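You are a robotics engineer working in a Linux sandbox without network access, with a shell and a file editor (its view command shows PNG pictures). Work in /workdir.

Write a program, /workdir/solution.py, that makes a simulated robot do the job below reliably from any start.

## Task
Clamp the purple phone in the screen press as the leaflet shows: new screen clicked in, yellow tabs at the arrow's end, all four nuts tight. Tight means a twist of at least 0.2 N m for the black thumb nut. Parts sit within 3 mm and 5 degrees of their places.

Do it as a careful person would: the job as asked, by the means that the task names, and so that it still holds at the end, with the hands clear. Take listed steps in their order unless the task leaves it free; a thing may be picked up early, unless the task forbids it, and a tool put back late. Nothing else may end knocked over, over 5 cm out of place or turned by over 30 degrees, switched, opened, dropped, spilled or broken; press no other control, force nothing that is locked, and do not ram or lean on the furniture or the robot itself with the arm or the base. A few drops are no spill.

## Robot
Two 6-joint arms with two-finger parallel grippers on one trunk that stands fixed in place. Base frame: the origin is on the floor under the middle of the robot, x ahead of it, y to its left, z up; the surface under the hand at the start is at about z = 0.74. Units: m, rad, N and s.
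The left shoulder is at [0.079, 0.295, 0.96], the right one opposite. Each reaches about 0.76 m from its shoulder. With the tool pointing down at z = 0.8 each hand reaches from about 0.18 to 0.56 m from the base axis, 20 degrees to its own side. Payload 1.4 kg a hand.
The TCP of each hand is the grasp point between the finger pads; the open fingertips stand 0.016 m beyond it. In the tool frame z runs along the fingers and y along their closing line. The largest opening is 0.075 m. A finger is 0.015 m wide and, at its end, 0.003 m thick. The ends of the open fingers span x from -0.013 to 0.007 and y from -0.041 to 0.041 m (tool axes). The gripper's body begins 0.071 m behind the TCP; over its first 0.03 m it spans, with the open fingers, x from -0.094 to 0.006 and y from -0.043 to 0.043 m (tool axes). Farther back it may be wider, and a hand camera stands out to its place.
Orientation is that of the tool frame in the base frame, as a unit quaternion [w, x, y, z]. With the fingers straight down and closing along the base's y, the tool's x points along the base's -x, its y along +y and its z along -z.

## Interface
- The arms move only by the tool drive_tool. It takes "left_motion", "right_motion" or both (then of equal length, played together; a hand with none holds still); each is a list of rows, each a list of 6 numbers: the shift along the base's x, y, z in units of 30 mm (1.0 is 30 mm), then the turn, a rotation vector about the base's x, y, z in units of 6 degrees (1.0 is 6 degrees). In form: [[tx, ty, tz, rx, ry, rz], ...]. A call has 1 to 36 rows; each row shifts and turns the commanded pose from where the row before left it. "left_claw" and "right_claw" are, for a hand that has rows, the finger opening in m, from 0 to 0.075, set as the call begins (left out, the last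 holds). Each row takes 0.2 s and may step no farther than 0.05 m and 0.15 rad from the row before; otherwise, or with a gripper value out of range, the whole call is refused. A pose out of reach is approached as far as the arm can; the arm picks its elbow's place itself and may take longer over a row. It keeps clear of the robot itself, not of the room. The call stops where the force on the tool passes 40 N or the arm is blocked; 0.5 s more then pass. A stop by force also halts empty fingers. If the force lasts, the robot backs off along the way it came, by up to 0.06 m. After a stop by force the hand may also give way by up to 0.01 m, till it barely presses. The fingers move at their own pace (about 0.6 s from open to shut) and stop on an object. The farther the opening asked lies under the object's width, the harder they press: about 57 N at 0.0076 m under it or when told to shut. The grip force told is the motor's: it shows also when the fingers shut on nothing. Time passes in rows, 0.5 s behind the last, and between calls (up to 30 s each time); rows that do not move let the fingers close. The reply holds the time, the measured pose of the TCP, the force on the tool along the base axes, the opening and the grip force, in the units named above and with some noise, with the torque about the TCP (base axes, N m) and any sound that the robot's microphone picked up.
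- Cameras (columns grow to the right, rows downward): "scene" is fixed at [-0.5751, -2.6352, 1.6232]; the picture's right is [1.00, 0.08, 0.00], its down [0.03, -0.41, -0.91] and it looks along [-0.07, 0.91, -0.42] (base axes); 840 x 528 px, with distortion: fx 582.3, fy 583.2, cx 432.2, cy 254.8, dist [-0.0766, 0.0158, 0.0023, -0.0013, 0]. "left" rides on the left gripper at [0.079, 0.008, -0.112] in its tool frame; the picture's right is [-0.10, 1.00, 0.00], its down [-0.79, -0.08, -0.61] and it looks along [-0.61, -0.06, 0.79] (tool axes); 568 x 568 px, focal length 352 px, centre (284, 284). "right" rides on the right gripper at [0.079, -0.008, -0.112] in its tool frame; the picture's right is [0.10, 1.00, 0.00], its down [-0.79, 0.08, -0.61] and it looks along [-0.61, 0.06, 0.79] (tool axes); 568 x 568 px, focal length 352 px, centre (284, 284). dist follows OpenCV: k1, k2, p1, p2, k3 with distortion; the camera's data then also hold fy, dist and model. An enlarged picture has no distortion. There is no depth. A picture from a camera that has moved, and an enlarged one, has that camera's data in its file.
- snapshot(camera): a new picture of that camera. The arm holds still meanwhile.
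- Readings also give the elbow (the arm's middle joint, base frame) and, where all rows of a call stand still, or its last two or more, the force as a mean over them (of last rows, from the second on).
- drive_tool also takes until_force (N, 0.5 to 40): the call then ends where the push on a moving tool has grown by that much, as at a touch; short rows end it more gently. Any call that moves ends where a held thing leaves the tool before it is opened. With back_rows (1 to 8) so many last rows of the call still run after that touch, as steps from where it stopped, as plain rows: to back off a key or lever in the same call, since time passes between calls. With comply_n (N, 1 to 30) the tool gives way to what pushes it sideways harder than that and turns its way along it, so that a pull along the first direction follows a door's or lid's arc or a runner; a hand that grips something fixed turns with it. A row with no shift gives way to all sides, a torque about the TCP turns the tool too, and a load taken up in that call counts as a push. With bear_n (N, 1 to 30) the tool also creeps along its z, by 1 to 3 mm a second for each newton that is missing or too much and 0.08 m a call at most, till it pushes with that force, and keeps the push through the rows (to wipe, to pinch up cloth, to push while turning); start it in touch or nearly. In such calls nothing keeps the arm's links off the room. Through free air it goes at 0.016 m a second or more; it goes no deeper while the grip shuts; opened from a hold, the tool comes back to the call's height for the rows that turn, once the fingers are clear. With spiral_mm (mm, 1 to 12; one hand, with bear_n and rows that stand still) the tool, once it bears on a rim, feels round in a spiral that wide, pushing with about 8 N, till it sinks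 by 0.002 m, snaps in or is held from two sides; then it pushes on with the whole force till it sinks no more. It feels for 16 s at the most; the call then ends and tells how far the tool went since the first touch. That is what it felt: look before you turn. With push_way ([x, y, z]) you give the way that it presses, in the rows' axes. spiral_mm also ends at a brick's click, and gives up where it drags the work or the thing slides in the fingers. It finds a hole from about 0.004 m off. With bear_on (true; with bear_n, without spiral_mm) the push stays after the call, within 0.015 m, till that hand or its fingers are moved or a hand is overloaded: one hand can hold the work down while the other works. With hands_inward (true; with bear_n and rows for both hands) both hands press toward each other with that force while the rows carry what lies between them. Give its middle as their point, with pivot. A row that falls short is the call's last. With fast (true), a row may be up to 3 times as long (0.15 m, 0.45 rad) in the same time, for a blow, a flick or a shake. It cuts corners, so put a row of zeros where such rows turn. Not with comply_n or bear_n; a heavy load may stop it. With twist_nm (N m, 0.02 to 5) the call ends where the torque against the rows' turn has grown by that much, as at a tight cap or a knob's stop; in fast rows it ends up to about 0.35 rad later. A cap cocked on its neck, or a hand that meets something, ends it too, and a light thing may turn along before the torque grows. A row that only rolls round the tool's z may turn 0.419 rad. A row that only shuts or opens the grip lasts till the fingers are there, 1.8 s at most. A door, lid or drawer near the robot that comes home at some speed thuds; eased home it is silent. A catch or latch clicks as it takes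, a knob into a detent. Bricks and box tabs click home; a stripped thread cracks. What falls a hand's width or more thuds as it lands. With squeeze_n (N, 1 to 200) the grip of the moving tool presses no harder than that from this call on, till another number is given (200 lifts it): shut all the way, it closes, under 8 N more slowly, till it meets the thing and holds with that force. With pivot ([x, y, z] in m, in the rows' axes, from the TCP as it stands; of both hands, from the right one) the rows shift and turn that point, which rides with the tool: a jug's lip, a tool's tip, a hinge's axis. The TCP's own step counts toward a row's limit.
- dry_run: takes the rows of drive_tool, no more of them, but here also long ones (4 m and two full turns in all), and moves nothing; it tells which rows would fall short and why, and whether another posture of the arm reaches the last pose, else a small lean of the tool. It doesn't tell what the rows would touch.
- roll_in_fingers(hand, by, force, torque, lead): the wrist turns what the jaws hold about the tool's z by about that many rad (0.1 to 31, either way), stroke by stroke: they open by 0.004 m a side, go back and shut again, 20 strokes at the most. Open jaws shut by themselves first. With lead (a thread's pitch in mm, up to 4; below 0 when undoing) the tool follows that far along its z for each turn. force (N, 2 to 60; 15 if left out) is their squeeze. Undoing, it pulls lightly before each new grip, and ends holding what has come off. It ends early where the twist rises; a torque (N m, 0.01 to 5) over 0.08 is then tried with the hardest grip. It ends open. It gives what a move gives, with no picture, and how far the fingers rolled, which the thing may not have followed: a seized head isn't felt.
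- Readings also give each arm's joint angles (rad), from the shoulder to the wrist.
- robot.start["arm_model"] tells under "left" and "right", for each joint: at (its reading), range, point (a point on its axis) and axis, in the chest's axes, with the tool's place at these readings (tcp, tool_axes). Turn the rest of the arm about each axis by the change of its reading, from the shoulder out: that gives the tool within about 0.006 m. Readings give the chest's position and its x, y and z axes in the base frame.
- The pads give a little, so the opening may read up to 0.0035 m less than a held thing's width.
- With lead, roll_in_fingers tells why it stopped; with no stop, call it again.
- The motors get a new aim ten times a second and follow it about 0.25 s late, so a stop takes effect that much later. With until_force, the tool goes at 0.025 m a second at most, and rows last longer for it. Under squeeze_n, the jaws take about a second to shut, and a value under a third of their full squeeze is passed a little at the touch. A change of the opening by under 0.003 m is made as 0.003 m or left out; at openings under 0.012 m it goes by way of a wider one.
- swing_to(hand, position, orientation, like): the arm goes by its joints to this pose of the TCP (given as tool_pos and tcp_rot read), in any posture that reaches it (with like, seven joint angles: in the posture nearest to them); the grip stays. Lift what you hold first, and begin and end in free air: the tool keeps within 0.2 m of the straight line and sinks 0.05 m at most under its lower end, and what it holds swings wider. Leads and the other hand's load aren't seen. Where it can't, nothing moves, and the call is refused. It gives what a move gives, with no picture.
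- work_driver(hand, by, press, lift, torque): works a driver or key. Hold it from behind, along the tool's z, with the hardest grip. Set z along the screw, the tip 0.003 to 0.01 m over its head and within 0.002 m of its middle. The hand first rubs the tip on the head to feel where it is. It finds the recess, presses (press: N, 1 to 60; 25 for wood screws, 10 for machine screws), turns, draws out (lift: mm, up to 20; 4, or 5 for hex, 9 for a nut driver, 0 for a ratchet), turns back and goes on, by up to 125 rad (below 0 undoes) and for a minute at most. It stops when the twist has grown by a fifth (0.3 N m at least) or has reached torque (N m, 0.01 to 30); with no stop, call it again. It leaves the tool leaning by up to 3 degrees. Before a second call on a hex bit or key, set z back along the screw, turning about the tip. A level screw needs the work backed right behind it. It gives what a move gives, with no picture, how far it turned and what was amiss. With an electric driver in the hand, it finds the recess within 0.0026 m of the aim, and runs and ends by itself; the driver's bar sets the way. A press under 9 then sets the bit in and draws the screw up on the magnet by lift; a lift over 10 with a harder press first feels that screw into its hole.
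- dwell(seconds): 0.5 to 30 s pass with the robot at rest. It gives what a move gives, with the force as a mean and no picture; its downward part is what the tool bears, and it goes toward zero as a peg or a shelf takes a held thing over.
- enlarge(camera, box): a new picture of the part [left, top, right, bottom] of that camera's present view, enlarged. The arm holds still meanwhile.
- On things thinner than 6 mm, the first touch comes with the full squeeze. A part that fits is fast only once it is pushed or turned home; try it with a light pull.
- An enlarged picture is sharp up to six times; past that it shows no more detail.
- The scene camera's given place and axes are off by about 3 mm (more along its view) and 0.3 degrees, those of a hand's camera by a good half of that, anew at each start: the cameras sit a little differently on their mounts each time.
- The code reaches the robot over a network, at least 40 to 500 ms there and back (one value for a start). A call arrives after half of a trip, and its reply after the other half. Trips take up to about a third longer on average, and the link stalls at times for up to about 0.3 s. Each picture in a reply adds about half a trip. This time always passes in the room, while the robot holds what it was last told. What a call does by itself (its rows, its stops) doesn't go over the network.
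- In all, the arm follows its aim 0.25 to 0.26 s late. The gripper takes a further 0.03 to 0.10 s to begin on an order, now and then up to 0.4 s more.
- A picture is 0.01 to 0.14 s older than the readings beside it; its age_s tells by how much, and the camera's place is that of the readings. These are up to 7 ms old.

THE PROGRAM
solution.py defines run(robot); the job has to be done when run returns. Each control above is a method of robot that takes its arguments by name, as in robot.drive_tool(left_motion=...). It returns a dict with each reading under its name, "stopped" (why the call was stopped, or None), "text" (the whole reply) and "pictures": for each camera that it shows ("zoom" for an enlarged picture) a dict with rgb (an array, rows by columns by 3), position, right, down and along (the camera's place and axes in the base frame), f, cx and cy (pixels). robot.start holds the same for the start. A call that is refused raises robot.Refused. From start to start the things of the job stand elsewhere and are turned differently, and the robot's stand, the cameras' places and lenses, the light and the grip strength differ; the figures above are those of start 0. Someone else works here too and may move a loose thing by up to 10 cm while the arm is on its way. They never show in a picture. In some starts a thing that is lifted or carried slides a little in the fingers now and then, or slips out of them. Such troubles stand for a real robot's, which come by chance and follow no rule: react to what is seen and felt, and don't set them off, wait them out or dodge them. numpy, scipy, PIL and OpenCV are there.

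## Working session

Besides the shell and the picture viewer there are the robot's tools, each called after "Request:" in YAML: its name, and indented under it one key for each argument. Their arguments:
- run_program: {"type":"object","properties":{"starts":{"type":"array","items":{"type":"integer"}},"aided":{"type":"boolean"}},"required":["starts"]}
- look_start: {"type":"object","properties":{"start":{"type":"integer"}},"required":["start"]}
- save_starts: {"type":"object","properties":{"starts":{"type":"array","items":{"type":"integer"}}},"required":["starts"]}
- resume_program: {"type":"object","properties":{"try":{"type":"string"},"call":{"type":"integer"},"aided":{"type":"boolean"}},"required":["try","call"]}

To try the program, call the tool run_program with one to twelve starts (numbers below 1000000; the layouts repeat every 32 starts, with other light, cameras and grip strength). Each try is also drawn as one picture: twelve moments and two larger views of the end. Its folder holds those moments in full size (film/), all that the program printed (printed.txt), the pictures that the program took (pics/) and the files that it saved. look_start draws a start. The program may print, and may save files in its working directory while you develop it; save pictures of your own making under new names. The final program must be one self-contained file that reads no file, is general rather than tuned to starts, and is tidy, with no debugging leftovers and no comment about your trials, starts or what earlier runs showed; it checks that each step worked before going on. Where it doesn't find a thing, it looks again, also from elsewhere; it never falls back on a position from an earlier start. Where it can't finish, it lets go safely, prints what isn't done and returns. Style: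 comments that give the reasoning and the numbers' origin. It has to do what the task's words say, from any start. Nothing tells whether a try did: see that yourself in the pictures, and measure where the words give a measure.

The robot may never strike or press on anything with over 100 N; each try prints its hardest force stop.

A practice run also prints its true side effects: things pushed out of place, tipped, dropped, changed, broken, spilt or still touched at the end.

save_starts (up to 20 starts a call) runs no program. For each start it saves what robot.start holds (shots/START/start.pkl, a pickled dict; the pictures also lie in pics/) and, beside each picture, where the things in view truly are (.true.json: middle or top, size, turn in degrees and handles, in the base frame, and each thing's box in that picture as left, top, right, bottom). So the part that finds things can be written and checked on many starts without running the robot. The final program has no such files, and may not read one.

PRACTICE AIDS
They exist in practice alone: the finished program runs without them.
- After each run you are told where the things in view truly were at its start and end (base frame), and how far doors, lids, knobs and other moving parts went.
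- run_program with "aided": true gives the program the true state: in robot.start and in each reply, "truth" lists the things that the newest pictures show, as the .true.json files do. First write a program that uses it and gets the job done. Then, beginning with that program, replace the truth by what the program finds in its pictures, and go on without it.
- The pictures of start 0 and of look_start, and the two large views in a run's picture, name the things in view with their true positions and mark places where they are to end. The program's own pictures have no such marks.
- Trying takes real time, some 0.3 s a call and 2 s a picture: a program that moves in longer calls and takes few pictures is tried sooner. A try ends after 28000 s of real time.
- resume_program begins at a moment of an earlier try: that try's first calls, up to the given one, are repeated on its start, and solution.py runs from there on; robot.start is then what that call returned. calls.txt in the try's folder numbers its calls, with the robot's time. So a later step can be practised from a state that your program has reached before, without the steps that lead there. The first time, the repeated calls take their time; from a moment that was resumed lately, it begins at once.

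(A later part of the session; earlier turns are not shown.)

```bash
cd /workdir/dev; cat src/60_plan.py
```

```text
# ---------------------------------------------------------------- choosing grips

# For each kind: the squeeze (N), the fingertips' heights over its underside (mm), and the ways across it as
# (turn of the tool, width, x of the middle, farthest offset along it). Thin parts overhang their 7 mm rails,
# so the tips may reach under them, where a slide in the fingers does no harm; on the mat they can't.
# Foam squashes, so the pad is held lightly.
GRIPS = {"stop": (30, [11.0], [(90, 21.4, -4.8, 10), (0, 68.0, -4.8, 0)]),
         "phone": (35, [-3.0, -0.5], [(0, 58.0, 0, 40)]),
         "screen": (15, [-4.0, -0.7], [(0, 54.1, 0, 40)]),
         "pad": (6, [-2.5, 0.5], [(0, 56.0, 0, 40)]),
         "plate": (50, [1.5], [(0, 57.0, 0, 40)]),
         "bar": (35, [1.5], [(0, 19.8, 0, 30)]),
         "nut": (25, [], [])}
TIP_HALF_WIDTH = 5.0
ALIKE = np.repeat([0.03, 18 * DEG], 3)
LONGEST_STROKE = 200 * DEG
LEANS = np.array([0, 10, 20]) * DEG   # let go with so much lean, a thing rights itself; a nut tips over past 35
TAKE_SPARE, PUT_SPARE = 0.014, 0.007   # how much wider than a thing the jaws stand


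class Grasp:
    """A tool pose in a body's frame. Jaws that come down askew (approach) turn the thing as they shut."""

    def __init__(self, pose, width, cost, approach=None):
        self.pose, self.width, self.cost = pose, width, cost
        self.approach = pose if approach is None else approach
        self.before = round(min(OPEN, width + TAKE_SPARE), 4) if approach is None else OPEN
        self.after = round(min(OPEN, width + PUT_SPARE), 4)


@lru_cache(maxsize=None)
def side_grasps(kind):
    lows, ways = GRIPS[kind][1:]
    found, body = [], solids(SHAPES[kind], np.eye(4))
    for low, way, pitch, lean, skew in product(lows, ways, range(-20, 51, 10), (0, -4, 4), (0, -10, 10, -20, 20)):
        turn, width, centre, farthest = way
        height = low + TIP_HALF_WIDTH * abs(np.sin(pitch * DEG)) + width / 4 * abs(np.sin(lean * DEG))
        tool = pointing(0, pitch * DEG, lean * DEG) @ shift(z=-FINGERTIP * MM)
        askew = rot_z(skew * DEG) @ tool
        if skew and (kind == "stop" or gap(solids(hand_shape(OPEN), raised(askew, height * MM)), body, 0.01) < 0.002):
            continue
        cost = abs(pitch) / 15 + abs(lean) + abs(skew) / 5 + 1.5 * (width > 65) + 0.8 * (low != lows[0])
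        for flip, offset in product((0, 180), (0, -5, 5, -10, 10, -20, 20, -30, 30, -40, 40)):
            if abs(offset) <= farthest:
                place = shift(centre * MM) @ rot_z((turn + flip) * DEG) @ shift(offset * MM, 0, height * MM)
                found.append(Grasp(place @ tool, width * MM, cost + abs(offset) / 20, place @ askew if skew else None))
    return sorted(found, key=lambda grasp: grasp.cost)


def round_grasp(kind, turn, pitch, cost=0.0):
    """Across a nut's head or a stop's length, from any side, with the tips 5 to 7 mm past the middle.
    The pads' middle is 2 mm off the TCP."""
    middle, width = (shift(z=(NUT_HEAD + NUT_TOP) / 2 * MM), 0.025) if kind == "nut" else (shift(-0.003, 0, 0.013), 0.068)
    past = 7 - 2 * abs(np.sin(pitch))
    return Grasp(middle @ pointing(turn, pitch) @ shift(2 * MM, 0, (past - FINGERTIP) * MM), width, cost)


def rolled_grasps(kind, side):
    """For a flat part with one long edge up: the hand stands more upright than it, and the pads' friction
    holds it as it lies, by its high and its low edge."""
    _, half, top = SHAPES[kind][0].points.max(0)
    found = []
    for lean, flip, pitch, offset in product(LEANS, (0, np.pi), np.arange(-20, 51, 10) * DEG, (0, -10, 10, -20, 20)):
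        depth = top / 2 + half * np.sin(lean) - TIP_HALF_WIDTH * MM * abs(np.sin(pitch))
        tips = shift(offset * MM, 0, top / 2) @ rot_x(-side * lean) @ shift(z=-depth) @ pointing(flip, pitch)
        found.append(Grasp(tips @ shift(z=-FINGERTIP * MM), 2 * half * np.cos(lean) + top * np.sin(lean),
                           (abs(pitch) + lean) / (15 * DEG) + abs(offset) / 20))
    return sorted(found, key=lambda grasp: grasp.cost)


def tipped(kind, pose):
    if kind in ("nut", "stop"):
        return tilt_of(pose) > (10 if kind == "nut" else 45) * DEG
    return abs(pose[2, 1]) > np.sin(9 * DEG)


def grasps(kind, pose):
    """The ways to hold a thing that lies at this pose, the plainest first."""
    if kind != "nut" and not tipped(kind, pose):
        return side_grasps(kind)
    if kind not in ("nut", "stop"):
        return rolled_grasps(kind, np.sign(pose[2, 1]))
    # A leaning nut is held by the level line across its head.
    turns = np.array([0, np.pi]) + (np.arctan2(-pose[2, 1], -pose[2, 0]) if kind == "nut" else 0)
    if kind == "nut" and not 10 * DEG < tilt_of(pose) < 170 * DEG:
        turns = np.arange(0, 360, 15) * DEG
    found = []
    for turn, pitch in product(turns, np.arange(-180, 180, 5) * DEG):
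        slant = np.pi - tilt_of(pose @ pointing(turn, pitch))
        if slant < 50 * DEG:
            found.append(round_grasp(kind, turn, pitch, (abs(pitch) + slant) / (30 * DEG)))
    return sorted(found, key=lambda grasp: grasp.cost)


def headroom(arm, pose, lift):
    """Joint room at a pose and on the way straight up from it; the very top may be all but out of reach."""
    return min(arm.room_at(pose), arm.room_at(raised(pose, lift)) + 0.02)


def clearance(pose, opening, obstacles, enough=0.006):
    """Room round the hand and under it."""
    hand = solids(hand_shape(opening, SOLID_CUTS), pose)
    return min(gap(hand, obstacles, enough), min(solid[2][2] for solid in hand) - TABLE)


def strain(arm, pose, opening, lift, obstacles):
    """What it costs to have the hand at this pose; infinite where it can't be there."""
    joints = headroom(arm, pose, lift)
    if joints < 0.025:
        return np.inf
    space = clearance(pose, opening, obstacles)
    if space < 0.002:
        return np.inf
    return max(0.0, 0.11 - joints) * 30 + max(0.0, 0.005 - space) / MM * 0.6


class FreeSpace:
    """Where the mat has been seen bare, on a 5 mm grid."""

    XS, YS = np.arange(0.15, 0.6, 0.005), np.arange(-0.35, 0.55, 0.005)

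    def __init__(self):
        self.points = np.stack(np.meshgrid(self.XS, self.YS, [TABLE], indexing="ij"), -1)[:, :, 0]
        self.bare = np.zeros(self.points.shape[:2], bool)

    def add(self, view):
        pixels = view.project(self.points)
        shown = view.sees(pixels)
        u, v = np.rint(pixels[shown]).astype(int).T
        self.bare[shown] |= membership(view.rgb[v, u], "green") > 0.5

    def distances(self, bodies):
        """For each cell, how far it is from anything but bare mat."""
        free = cv2.morphologyEx(self.bare.astype(np.uint8), cv2.MORPH_CLOSE, np.ones((2, 2)))
        for body in bodies:
            for corners, *_ in solids(body.pieces, body.pose):
                cells = (corners[:, 1::-1] - [self.YS[0], self.XS[0]]) / 0.005
                cv2.fillConvexPoly(free, cv2.convexHull(np.rint(cells).astype(np.int32)), 0)
        return cv2.distanceTransform(np.pad(free, 1), cv2.DIST_L2, 5)[1:-1, 1:-1] * 0.005

    def spots(self, kind, bodies, attitude=np.eye(4)):
        """(cost, pose) for places on the bare mat where a thing of this kind could lie so, the best first."""
        distances = self.distances(bodies)
        corners = apply(attitude, np.vstack([piece.points for piece in SHAPES[kind]]))
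        rim = corners[ConvexHull(corners[:, :2]).vertices]
        rim = np.vstack([rim + (np.roll(rim, 1, 0) - rim) * part for part in (0, 0.25, 0.5, 0.75)])
        footprint = np.unique(np.vstack([rim * part for part in (0, 0.33, 0.66, 1)]).round(3), axis=0)
        places = self.points[8:72:3, 36:150:3].reshape(-1, 3)
        found = []
        for yaw in np.arange(0, 360, 15) * DEG:
            cells = (places[:, None, :2] + apply(rot_z(yaw), footprint)[:, :2] - [self.XS[0], self.YS[0]]) / 0.005
            cells = np.clip(np.rint(cells).astype(int), 0, np.array(distances.shape) - 1)
            space = distances[cells[..., 0], cells[..., 1]].min(1)
            # Room round the thing counts most, then a place that both arms reach with ease.
            costs = np.maximum(0.0, 0.04 - space) * 60 + np.hypot(places[:, 0] - 0.34, places[:, 1] - 0.08) * 4
            found += [(costs[k], flat(*places[k, :2], TABLE - corners[:, 2].min(), yaw) @ attitude)
                      for k in np.flatnonzero(space > 0.012)]
        return sorted(found, key=lambda spot: spot[0])[:1500]


class Way:
    """One carry as planned: by which arm, with which grasp and to which of the targets."""

    def __init__(self, cost=np.inf, arm=None, grasp=None, index=None, target=None):
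        self.cost, self.arm, self.grasp, self.index, self.target = cost, arm, grasp, index, target


class Planner:
    """Plans carries of one kind of thing among given obstacles. Targets are (cost, pose), cheapest first.
    Tool poses like those that have failed cost extra."""

    def __init__(self, arms, kind, obstacles, failed=()):
        self.arms, self.kind, self.obstacles, self.failed, self.known = arms, kind, obstacles, failed, {}

    def strain(self, arm, pose, opening, lift):
        key = (arm.hand, opening, lift, np.rint(pose * 2e3).astype(int).tobytes())
            alike = sum(norm(between(pose, other) / ALIKE) < 1 for other in self.failed)
            self.known[key] = strain(arm, pose, opening, lift, self.obstacles) + 1.5 * alike

    def taking(self, arm, grasp, pose):
        return grasp.cost + self.strain(arm, pose @ grasp.approach, grasp.before, 0.015)

    def direct(self, start, targets, lift, limit=np.inf):
        best = Way(limit)
        for grasp, arm in product(grasps(self.kind, start), self.arms if targets else []):
            if grasp.cost + targets[0][0] >= best.cost:
                break
            taking = self.taking(arm, grasp, start)
            for index, (cost, target) in enumerate(targets):
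                if taking + cost >= best.cost:
                    break
                cost += taking + self.strain(arm, target @ grasp.pose, grasp.after, lift)
                if cost < best.cost:
                    best = Way(cost, arm, grasp, index, target)
        return best

    def endings(self, start, targets, lift, count=6):
        """The cheapest few (cost, arm, grasp) that serve at a target."""
        found = []
        for grasp, arm in product(grasps(self.kind, start), self.arms):
            if len(found) == count and grasp.cost >= found[-1][0]:
                break
            if grasp.approach is grasp.pose:
                cost = min(cost + self.strain(arm, target @ grasp.pose, grasp.after, lift) for cost, target in targets)
                if np.isfinite(cost):
                    found = sorted(found + [(cost + grasp.cost, arm, grasp)], key=lambda item: item[0])[:count]
        return found

    def relayed(self, start, spots, targets, lift, limit=np.inf):
        """The first of two carries: to a spot from which the thing can be brought to a target."""
        endings, priced = self.endings(spots[0][1], targets, lift) if spots else [], []
        for cost, spot in spots if endings else []:
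            cost += min(ending - grasp.cost + self.taking(arm, grasp, spot) for ending, arm, grasp in endings)
            if cost < limit:
                priced.append((cost, spot))
            if len(priced) == 250:
                break
        return self.direct(start, sorted(priced, key=lambda spot: spot[0]), 0.015, limit)


# How a hand works a nut: with this grasp it turns from the yaw first to the yaw last (base's axes).
Stroke = namedtuple("Stroke", "arm grasp first last")


def best_stroke(arms, seat, obstacles):
    """The longest stroke round a stud. Far ones are reached only with the hand pitched, which shortens it."""
    best, best_worth, step = None, 0.0, 5 * DEG
    for pitch, arm in product((0, 10, -10, 20, -20, 30, 35, 40, 45, 50), arms):
        grasp = round_grasp("nut", 0.0, pitch * DEG)
        if LONGEST_STROKE - abs(pitch) * DEG <= best_worth:
            break
        # Counted from the yaw at which the roll joint is farthest out of its range.
        yaws = np.arctan2(*(swivel_axis(arm.hand) - seat[:3, 3])[1::-1]) - yaw_of(seat) + np.arange(72) * step
        poses = [seat @ rot_z(yaw) @ grasp.pose for yaw in yaws]
        free = [headroom(arm, pose, 0.018) > 0.05 and clearance(pose, grasp.before, obstacles) > 0.005
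                for pose in poses]
        edges = np.flatnonzero(np.diff(np.r_[0, free, 0])).reshape(-1, 2)
        for low, high in yaws[edges - [0, 1]]:
            length = min(high - low, LONGEST_STROKE)
            if length - abs(pitch) * DEG * min(1, length / np.pi) > best_worth:
                best_worth = length - abs(pitch) * DEG * min(1, length / np.pi)
                best = Stroke(arm, grasp, (high + low + length) / 2, (high + low - length) / 2)
    return best
```

```bash
cd /workdir/dev; cat src/70_hands.py
```

```text
# ---------------------------------------------------------------- looking, taking and putting down

PARKED = {hand: shift(0.27, 0.43 * side, 0.98) @ pointing(0.4 * side, 0.1) for hand, side in SIDE.items()}
# Points that the survey looks at: depth behind the table's near edge, y, and a turn of the hand in degrees.
# The right hand begins where it sees the base, which ties its errors to those of the left one.
SURVEY = {"left": [(0.15, 0.47, -10), (0.27, 0.44, 0), (0.24, 0.26, 0), (0.22, 0.10, 15), (0.11, 0.15, 0), (0.13, 0.32, 30)],
          "right": [(0.22, 0.10, -10), (0.28, -0.05, -15), (0.26, -0.21, 0), (0.22, -0.33, 10), (0.12, -0.24, 0),
                    (0.11, -0.02, -20), (0.19, -0.10, 25)]}
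COUNTS = {"base": 1, "stop": 2, "phone": 1, "screen": 1, "pad": 1, "plate": 1, "bar": 2, "nut": 4}
# How far a thing may lie from where it was gripped (tool axes), and from where it was let go.
HOLD_SIGMA = np.r_[np.array([2.5, 0.7, 1.5]) * MM, np.array([0.7, 3, 0.7]) * DEG]
SLIP_SIGMA = np.r_[np.array([8, 0.5, 6]) * MM, np.array([0.5, 12, 0.5]) * DEG]
LET_GO = np.r_[np.array([2.5, 2.5, 2.0]) * MM, np.array([2, 2, 3]) * DEG]
CREEP = np.r_[np.array([0.3, 0.3, 0.02]) * MM, np.array([0.01, 0.01, 0.15]) * DEG]
# How a thing is brought to a place: the heights over it at which it is lined up (just above pins, stops or
# studs), how closely if it can be and at worst, the height under which it is home, the height under which it
# is at least guided, and the pushes that are tried: a force (N), and the radius of circles made meanwhile.
Entry = namedtuple("Entry", "heights within worst home guided pushes")
WIGGLES = [(3, 0), (4, 0)]
OVER_PINS = [(3, 0), (3, 0), (4, 4 * MM), (4, 0), (5, 6 * MM), (6, 0)]
ONTO_MAT = Entry([0.012], 3 * MM, 0.02, 0.006, 0.009, WIGGLES)


def misfit(body, pose):
    """How far the body's corners are, at most, beside and above their places at this pose."""
    if body.kind == "nut":
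        points = np.array([[0, 0, 0], [0, 0, 0.006]])
    else:
        points = np.vstack([piece.points for piece in body.pieces])
    error = apply(body.pose, points) - apply(pose, points)
    return np.hypot(error[:, 0], error[:, 1]).max(), error[:, 2].max()


def other_starts(body):
    """The lower edge of the plate's end face can pass for the upper one, so its fit is also begun farther along."""
    return [body.pose @ shift(along * MM) for along in (4, -4, 8, -8, 12, -12)] if body.kind == "plate" else []


class Workshop:
    """Both arms and the map: finds things, and carries them from one pose to another."""

    def __init__(self, robot):
        self.robot, self.world, self.free = robot, World(), FreeSpace()
        self.arms = {hand: Arm(robot, hand, self.world) for hand in SIDE}
        self.parked = set()
        self.taken_at = None   # where the thing now carried lay before
        self.failed = []       # tool poses at which a carry went wrong
        self.edge = np.mean([near_edge(arm.view_of(robot.start["pictures"][hand])) for hand, arm in self.arms.items()])

    # -- moving about

    def obstacles(self, without=None):
        """All solids on the map. The leaflet leans back from at least 25 mm behind the farthest thing before it."""
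        bodies = [body for body in self.world.bodies if body is not without]
        out = [solid for body in bodies for solid in solids(body.pieces, body.pose)]
        for base in self.world.of_kind("base"):
            before = [solid[3][0] for body in self.world.bodies for solid in solids(body.pieces, body.pose)
                      if abs(body.pose[1, 3] - base.pose[1, 3]) < 0.3]
            out += solids(SHAPES["leaflet"], shift(max(before) + 0.025, base.pose[1, 3], TABLE))
        return out

    def use(self, hand):
        """Hand the table to one arm; the other waits aside."""
        for other, arm in self.arms.items():
            if other != hand and other not in self.parked:
                self.travel(arm, PARKED[other])
                self.parked.add(other)
        self.parked.discard(hand)
        return self.arms.get(hand)

    def lifted_clear(self, arm, pose, obstacles, opening):
        """How far a pose has to be raised for the hand and its load to pass 18 mm clear of everything."""
        for height in np.arange(0, 0.2, 0.008):
            moving = solids(hand_shape(opening), raised(pose, height))
            if arm.held:
                moving += solids(arm.held.pieces, raised(pose, height) @ arm.in_hand)
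            if (min(solid[2][2] for solid in moving) > TABLE + 0.035 and gap(moving, obstacles, 0.018) >= 0.018
                    and stand_gap(raised(pose, height)) > -0.004):
                break
        return height

    def travel(self, arm, pose, opening=None):
        """Up, across by the joints (which keeps them in range) and down. A load is carried low, so that
        it comes to no harm if it slips."""
        obstacles, start = self.obstacles(arm.held), arm.truly(arm.aim)
        width = round(max(arm.width, opening or 0), 3)
        first, last = arm.joints_for(start), arm.joints_for(pose)
        count = int(max(np.max(np.abs(last - first) / [0.06, 0.06, 0.08, 0.11, 0.11, 0.11]), 2)) + 1
        path = [arm.truly(forward(arm.hand, first + (last - first) * k / count)) for k in range(count + 1)]
        floor = np.array([step[2, 3] + self.lifted_clear(arm, step, obstacles, width) for step in path])
        # The arm lags and cuts corners, so each height also holds for the steps beside it.
        floor = np.max([floor, np.r_[floor[1:], floor[-1]], np.r_[floor[0], floor[:-1]]], axis=0)
        path = [arm.within_reach(raised(step, z - step[2, 3])) for step, z in zip(path, floor)]
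        if path[0][2, 3] > start[2, 3] + 0.012:
            arm.require(arm.glide(path[0], 0.015))
        aims = [arm.aim_for(step) for step in path[1:]]
        arm.require(arm.drive(aims, opening))
        if norm(between(path[-1], pose)) > 0.002:
            arm.require(arm.glide(pose, 0.012))

    def viewpoint(self, arm, point, distance=0.24, turn=0.0):
        """A pose from which the point shows in the clear part of the picture, above the fingers."""
        heading = np.arctan2(*(point - swivel_axis(arm.hand))[1::-1]) + turn
        eye = arm.mount @ shift(0, -0.3 * distance, 0.95 * distance)
        tried = [shift(*point) @ pointing(heading, pitch * DEG) @ shift(*-eye[:3, 3])
                 for pitch in (0, 5, -5, 10, -10, 15, 20, 25, 30)]
        return next((pose for pose in tried if arm.room_at(pose) > 0.06), max(tried, key=arm.room_at))

    def nearer(self, point):
        return self.use(min(SIDE, key=lambda hand: norm(point - swivel_axis(hand))))

    # -- the survey

    def calibrate_mount(self, arm):
        """The fingertips are where the tool frame says, so their picture tells where the camera sits."""
        steps = []
        for opening, radius in ((0.03, 0.035), (OPEN, 0.055)):
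            arm.grip(opening, rows=4)
            view = arm.look(apply(arm.tool, [0, 0, 0.005]), radius)
            fingers = Body("fingers", view.tool, view.fingers)
            fit(view, [fingers], spread(np.full(3, 2 * MM), np.full(3, 0.1 * DEG), FIXED), reaches=(16, 10, 5, 3))
            if fingers.merit > 0:
                steps.append(between(np.eye(4), inv(fingers.pose) @ view.tool))
        if steps:
            arm.mount = moved(np.eye(4), np.mean(steps, axis=0)) @ arm.mount
        return len(steps) == 2

    def survey_pictures(self, jitter=0.0):
        """Pictures of the whole table, each with the arm's reply at the time."""
        shots = []
        for hand, postures in SURVEY.items():
            arm = self.use(hand)
            for depth, y, turn in postures:
                point = np.array([self.edge + depth + jitter / 20, y, TABLE])
                self.travel(arm, self.viewpoint(arm, point, 0.35, turn * DEG + jitter), OPEN)
                view = arm.look()
                shots.append((arm, arm.reply, view))
                if not arm.calibrated and light_behind_fingers(view):
                    arm.calibrated = self.calibrate_mount(arm)
            if not arm.calibrated:
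                arm.calibrated = self.calibrate_mount(arm)
        return shots

    def replay(self, shots):
        """Go through stored pictures as if the arms stood there again."""
        for arm, reply, view in shots:
            present, arm.reply = arm.reply, reply
            self.world.forget(arm, 0.0)
            view.tool, view.mount = arm.tool, arm.mount
            yield arm, view
            arm.reply = present
            self.world.forget(arm, 0.0)

    def map_things(self, shots):
        """Enter all things. Where there are too many of a kind, those seen most often are kept."""
        sightings = {}
        for groups in ((SINGLE, ("bar", "stop")), (("plate",), ("nut",))):
            for arm, view in self.replay(shots):
                self.free.add(view)
                for kinds in groups:
                    for body in register_nuts(self.world, view) if "nut" in kinds else register(self.world, arm, view, kinds):
                        sightings[body] = sightings.get(body, 0) + body.support
        for kind, count in COUNTS.items():
            for rank, body in enumerate(sorted(self.world.of_kind(kind), key=lambda body: -sightings.get(body, 0))):
                if rank >= count or body not in sightings:
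                    self.world.bodies.remove(body)

    def missing(self):
        return [kind for kind, count in COUNTS.items() if len(self.world.of_kind(kind)) < count]

    def survey(self):
        shots = self.survey_pictures()
        # A first pass takes out the degrees by which the arms are off; the map is made in a second.
        for arm, view in self.replay(shots):
            register(self.world, arm, view, SINGLE)
        self.world.bodies.clear()
        for arm in self.arms.values():
            self.world.enter(arm, ERROR_SIGMA)
        self.map_things(shots)
        self.search(shots)

    def search(self, shots):
        """Look for missing things in these pictures, and then all over the table, each time from other places."""
        for jitter in (None, 0.35, -0.35, 0.7):
            if jitter and self.missing():
                shots = self.survey_pictures(jitter)
            views = [(view, self.world.tool_covariance(arm)) for arm, view in self.replay(shots)]
            for kind in self.missing():
                while kind in self.missing() and relocate(self.world, views, kind):
                    pass
        if self.missing():
            raise Trouble("cannot find: " + ", ".join(self.missing()))

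    def pictures_round(self, point):
        arm, shots = self.nearer(point), []
        for turn, aside in ((0.5, (0.04, 0.03, 0)), (0, (0, 0, 0)), (-0.5, (-0.02, -0.03, 0))):
            self.travel(arm, self.viewpoint(arm, np.r_[point[:2], TABLE] + aside, 0.32, turn), OPEN)
            view = arm.look()
            shots.append((arm, arm.reply, view))
        return shots

    def find_again(self, body):
        """A thing was moved or has slipped out: look round its last place, and then all over the table."""
        shots = self.pictures_round(body.pose[:3, 3])
        if self.world.riders(body):
            return self.follow_base(body, shots)
        self.world.bodies.remove(body)
        self.search(shots)

    def follow_base(self, base, shots):
        """The base is found again, with all that is on it, by its stops: its red bed may be covered."""
        group = [base] + self.world.riders(base)
        poses = [body.pose for body in group]
        stops = [body for body in group if body.kind == "stop"]
        for arm, view in self.replay(shots):
            tried = detect(view, "stop", self.world.tool_covariance(arm), work_area(view), astray=True)
            for seen, stop in product(tried, stops):
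                old = poses[group.index(stop)]
                move = levelled(seen.pose, PLATE_TOP) @ inv(levelled(old, PLATE_TOP))
                if abs(yaw_of(move)) < 60 * DEG:
                    for body, pose in zip(group, poses):
                        body.pose = move @ pose
                    self.world.blur(base, LYING / 5)
                    if base in self.world.observe(arm, view, [base] + stops, (16, 10, 5, 2.5)):
                        return
        raise Trouble("cannot find the press")

    # -- single pictures

    def check_hold(self, arm, view):
        """Measure how the held thing lies in the fingers. Edges of things close by mislead the fit, so once
        there is a measure, it stands until another fits clearly better and is centred between the pads."""
        body, axes = arm.held, np.kron(np.eye(2), view.tool[:3, :3])
        start = body.pose = view.tool @ arm.in_hand
        tried, pads = [], solids(hand_shape(round(arm.width / 2, 3))[:1], view.tool)
        searches = [(start, FIXED, (2.5,), 0.1 if arm.hold_seen else -0.05), (start, HOLD_SIGMA, (8, 4, 2.5), 0),
                    (start, SLIP_SIGMA, (30, 16, 8, 4, 2.5), -0.05)]
        for guess, sigma, reaches, bonus in searches + [(pose, SLIP_SIGMA, (8, 4, 2.5), -0.05) for pose in other_starts(body)]:
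            covariance, body.pose = spread(sigma, FIXED), start
            covariance[:6, :6] = axes @ covariance[:6, :6] @ axes.T
            fit(view, [body], covariance, self.world.bodies, np.array(reaches) * max(1, view.f / 600), {body: guess})
            off_centre = abs((body.pose - start)[:3, 3] @ view.tool[:3, 1]) / MM
            between_pads = gap(pads, solids(body.pieces, body.pose), 0.002) < 0.001
            tried.append((body.merit + bonus - 0.15 * max(0.0, off_centre - 1) - (not between_pads), body.support, body.pose))
            if tried[-1][0] > 0.42:
                break
        _, body.support, body.pose = max(tried, key=lambda item: item[0])
        if body.support > 0.55:
            arm.in_hand, arm.hold_seen = inv(view.tool) @ body.pose, True
        body.pose = view.tool @ arm.in_hand

    def catch_up(self, arm, view, body):
        """Edges close by would hold a fit that is some millimetres off, so wider searches are tried against it."""
        start, tool, tried = body.pose, view.tool, []
        searches = [(start, 2 * MM, (6, 2.5)), (start, 10 * MM, (28, 14, 7, 2.5))]
        for guess, doubt, reaches in searches + [(pose, 10 * MM, (8, 4, 2.5)) for pose in other_starts(body)]:
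            covariance = spread([doubt, doubt, 0.1 * MM, 1e-3, 1e-3, 10 * doubt], FIXED)
            covariance[6:, 6:] += self.world.tool_covariance(arm)
            fit(view, [body], covariance, self.world.bodies, reaches, {body: guess})
            tried.append((body.merit, tool @ inv(view.tool) @ body.pose))
            body.pose, view.tool = start, tool
            if tried[0][0] > 0.35:
                return
        merit, seen = max(tried, key=lambda item: item[0])
        if merit > max(tried[0][0] + 0.08, 0.1):
            self.world.move(body, flat(*seen[:2, 3], 0, between(start, seen)[5]) @ shift(*-start[:2, 3]))
            self.world.blur(body, CREEP * 10)

    def glance(self, arm, *sought):
        """Take a picture and fit what lies round the hand; gives the bodies that were found."""
        view = arm.look()
        if arm.held:
            self.check_hold(arm, view)
        for body in sought:
            if body and body.kind != "nut":
                self.catch_up(arm, view, body)
        bodies = [body for body in self.world.bodies if body is not arm.held and (body.on or body.kind != "nut")
                  and norm((body.pose - view.tool)[:2, 3]) < (0.03 if body.kind == "nut" else 0.25)]
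        for body in bodies:
            if body.kind != "nut":
                self.world.blur(body, CREEP / 2 if body.on else CREEP)
        return self.world.observe(arm, view, bodies)

    def sight_nut(self, arm, nut):
        """See in an enlarged picture how a nut lies."""
        centre = apply(nut.pose, [0, 0, 0.01])
        ground = max(TABLE + REST_TOP / 2 * MM, (nut.pose - grounded("nut", nut.pose))[2, 3])
        view = arm.look(centre, 0.04)
        scene = [body for body in self.world.bodies if body is not nut]
        best = adjust_nut(view, nut.pose, scene, 4 if tipped("nut", nut.pose) else 1)
        # Seen along its axis a nut's lean hardly shows, so one that was well measured counts extra.
        least = best.merit + max(0.0, nut.support - 0.8) * tipped("nut", nut.pose)
        for place, patch in dark_spots(view, ground):
            if least < 0.42 and norm((place - centre)[:2]) < 0.025:
                other = fit_nut(view, patch, scene, ground)
                if other.merit > least:
                    best, least = other, other.merit
        nut.samples = best.samples
        if best.merit < 0:
            return False
        # The nut is round, so its frame is kept turned as it was.
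        change = between(best.pose, nut.pose)[3:] @ best.pose[:3, 2]
        nut.pose, nut.support = best.pose @ rot_z(change), best.support
        return True

    def sight(self, arm, body, doubt):
        """Find a body where the map has it, give or take doubt (m)."""
        self.world.blur(body, np.r_[doubt, doubt, 0, 0, 0, doubt * 15])
        found = self.glance(arm, body)
        return self.sight_nut(arm, body) if body.kind == "nut" else body in found

    # -- taking and putting down

    def take(self, arm, body, grasp):
        """Pick a body up. False, with it left there, if it doesn't lie as planned or can't be gripped well."""
        planned, opening = body.pose, grasp.before
        top = max(solid[3][2] for solid in solids(body.pieces, body.pose))
        above = top + 0.006 - apply(planned @ grasp.approach, [0, 0, FINGERTIP * MM])[2]
        self.travel(arm, arm.within_reach(raised(planned @ grasp.approach, above + 0.035)), opening)
        for doubt, height, within in ((0.004, above, 1.5 * MM), (0.001, 0.0, 0.9 * MM)):
            # From just above it, a strongly pitched hand sees a flat top too slantwise to measure it.
            if not self.sight(arm, body, doubt) and (height or body.samples >= 12):
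                raise Lost(body)
            change = between(planned, body.pose)
            if norm(change[:3]) > 0.012 or norm(change[3:]) > 12 * DEG:
                return False
            goal = raised(body.pose @ grasp.approach, height)
            arm.settle(goal, within)
            if norm(between(goal, arm.tool)[:3]) > 0.007:
                self.failed.append(goal)
                arm.lift_off()
                return False
        arm.grip(0.0, GRIPS[body.kind][0], rows=1)
        if abs(arm.width - grasp.width + 0.001) > 0.004:
            self.let_go(arm, opening)
            raise Lost(body)
        # The jaws have centred the thing and turned it square to themselves.
        lying = inv(arm.tool) @ body.pose
        arm.held, arm.hold_seen, arm.hold_width = body, False, arm.width
        arm.in_hand = shift(*(lying - inv(grasp.approach))[:3, 3] * [1, 0, 1]) @ inv(grasp.pose)
        self.taken_at = arm.tool @ arm.in_hand
        arm.glide(raised(arm.truly(arm.aim), 0.02), 0.005)
        self.glance(arm)
        if body.kind in ("phone", "screen") and (arm.in_hand - inv(grasp.pose))[2, 3] > 0.006:
            # It has slid to the very tips and would fall on the way.
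            arm.bear_down([arm.aim] * 8, 3)
            self.let_go(arm, opening)
        return arm.held is body

    def let_go(self, arm, opening, lift=0.03):
        body, arm.held = arm.held, None
        arm.grip(opening, rows=3)
        arm.lift_off(lift)
        if body:
            self.world.enter(body, LET_GO)

    def align(self, arm, goal, entry, anchor):
        """Bring the held thing to goal(), going by pictures of it and of what lies under it.
        At the end of the arm's reach, 2 degrees of lean gain 8 mm, and the parts' play allows that."""
        def wanted():
            return arm.within_reach(goal(), 2 * DEG, arm.in_hand)

        for _ in range(6):
            if arm.room_at(wanted() @ inv(arm.in_hand)) < -0.02 or not arm.settle(wanted() @ inv(arm.in_hand)):
                return False
            self.glance(arm, anchor)
            off = misfit(arm.held, wanted())[0]
            if off < entry.within:
                break
        return off < entry.worst

    def hover(self, arm, pose, anchor):
        """Bring the held thing over a pose, and make sure that the body it is to go on is still there.
        Where that is hidden, three of the parts on it are proof enough."""
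        for height in (0.015, 0.035, 0.06):
            self.travel(arm, arm.within_reach(raised(pose @ inv(arm.in_hand), height)))
            found = self.glance(arm, anchor)
            if anchor is None or anchor in found or sum(body.on is anchor and body.merit > 0.35 for body in found) >= 3:
                return
        raise Lost(anchor)

    def line_up(self, arm, target, entry, anchor):
        """Go down through the heights over target(). A thing that is let fall into its place stays higher by
        as much as the fingertips reach under it."""
        def goal():
            under = -apply(inv(arm.in_hand), hand_shape(OPEN)[0].points)[:, 2].min()
            return raised(target(), height + (0.0 if entry.pushes else max(0.0, under)))

        body = arm.held
        body.pieces = SHAPES[body.kind]
        self.hover(arm, raised(target(), entry.heights[0]), anchor)
        for height in entry.heights:
            if not self.align(arm, goal, entry, anchor):
                return False
            if body.kind == "screen":
                body.pieces = INLAID_SCREEN
        return True

    def push_home(self, arm, target, entry, anchor, doubt):
        """Lower the held thing by feel till it shows at its place, or is at least guided there. Joint friction
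        can set it down 3 mm aside; it is then shaken across, aiming twice as far, since the soft arm trails."""
        body, aside = arm.held, np.zeros(3)
        for force, radius in entry.pushes:
            path = [aside * min(1, a) + radius * np.sin(a / 4) * np.array([np.cos(a), np.sin(a), 0])
                    for a in np.linspace(0, 4 * np.pi, 20 if radius else 9)]
            arm.bear_down(arm.shaken([shift(*step) @ arm.aim for step in path]), force)
            self.glance(arm, anchor)
            beside, above = misfit(body, target())
            if beside < entry.worst + 0.003 and above < entry.home + doubt:
                return True
            aside = np.clip(2 * (target() - body.pose)[:3, 3], -0.006, 0.006) * [1, 1, 0]
        if beside < entry.worst + 0.003 and above < entry.guided + doubt:
            return True
        arm.lift_off()
        return False

    def put(self, arm, target, entry, anchor=None):
        """Bring the held thing to target(). Its height in the fingers is known to 2 mm or so only,
        which later tries allow for."""
        return any(self.line_up(arm, target, entry, anchor)
                   and (not entry.pushes or self.push_home(arm, target, entry, anchor, doubt))
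                   for doubt in (0.0, 1 * MM, 2 * MM))
```

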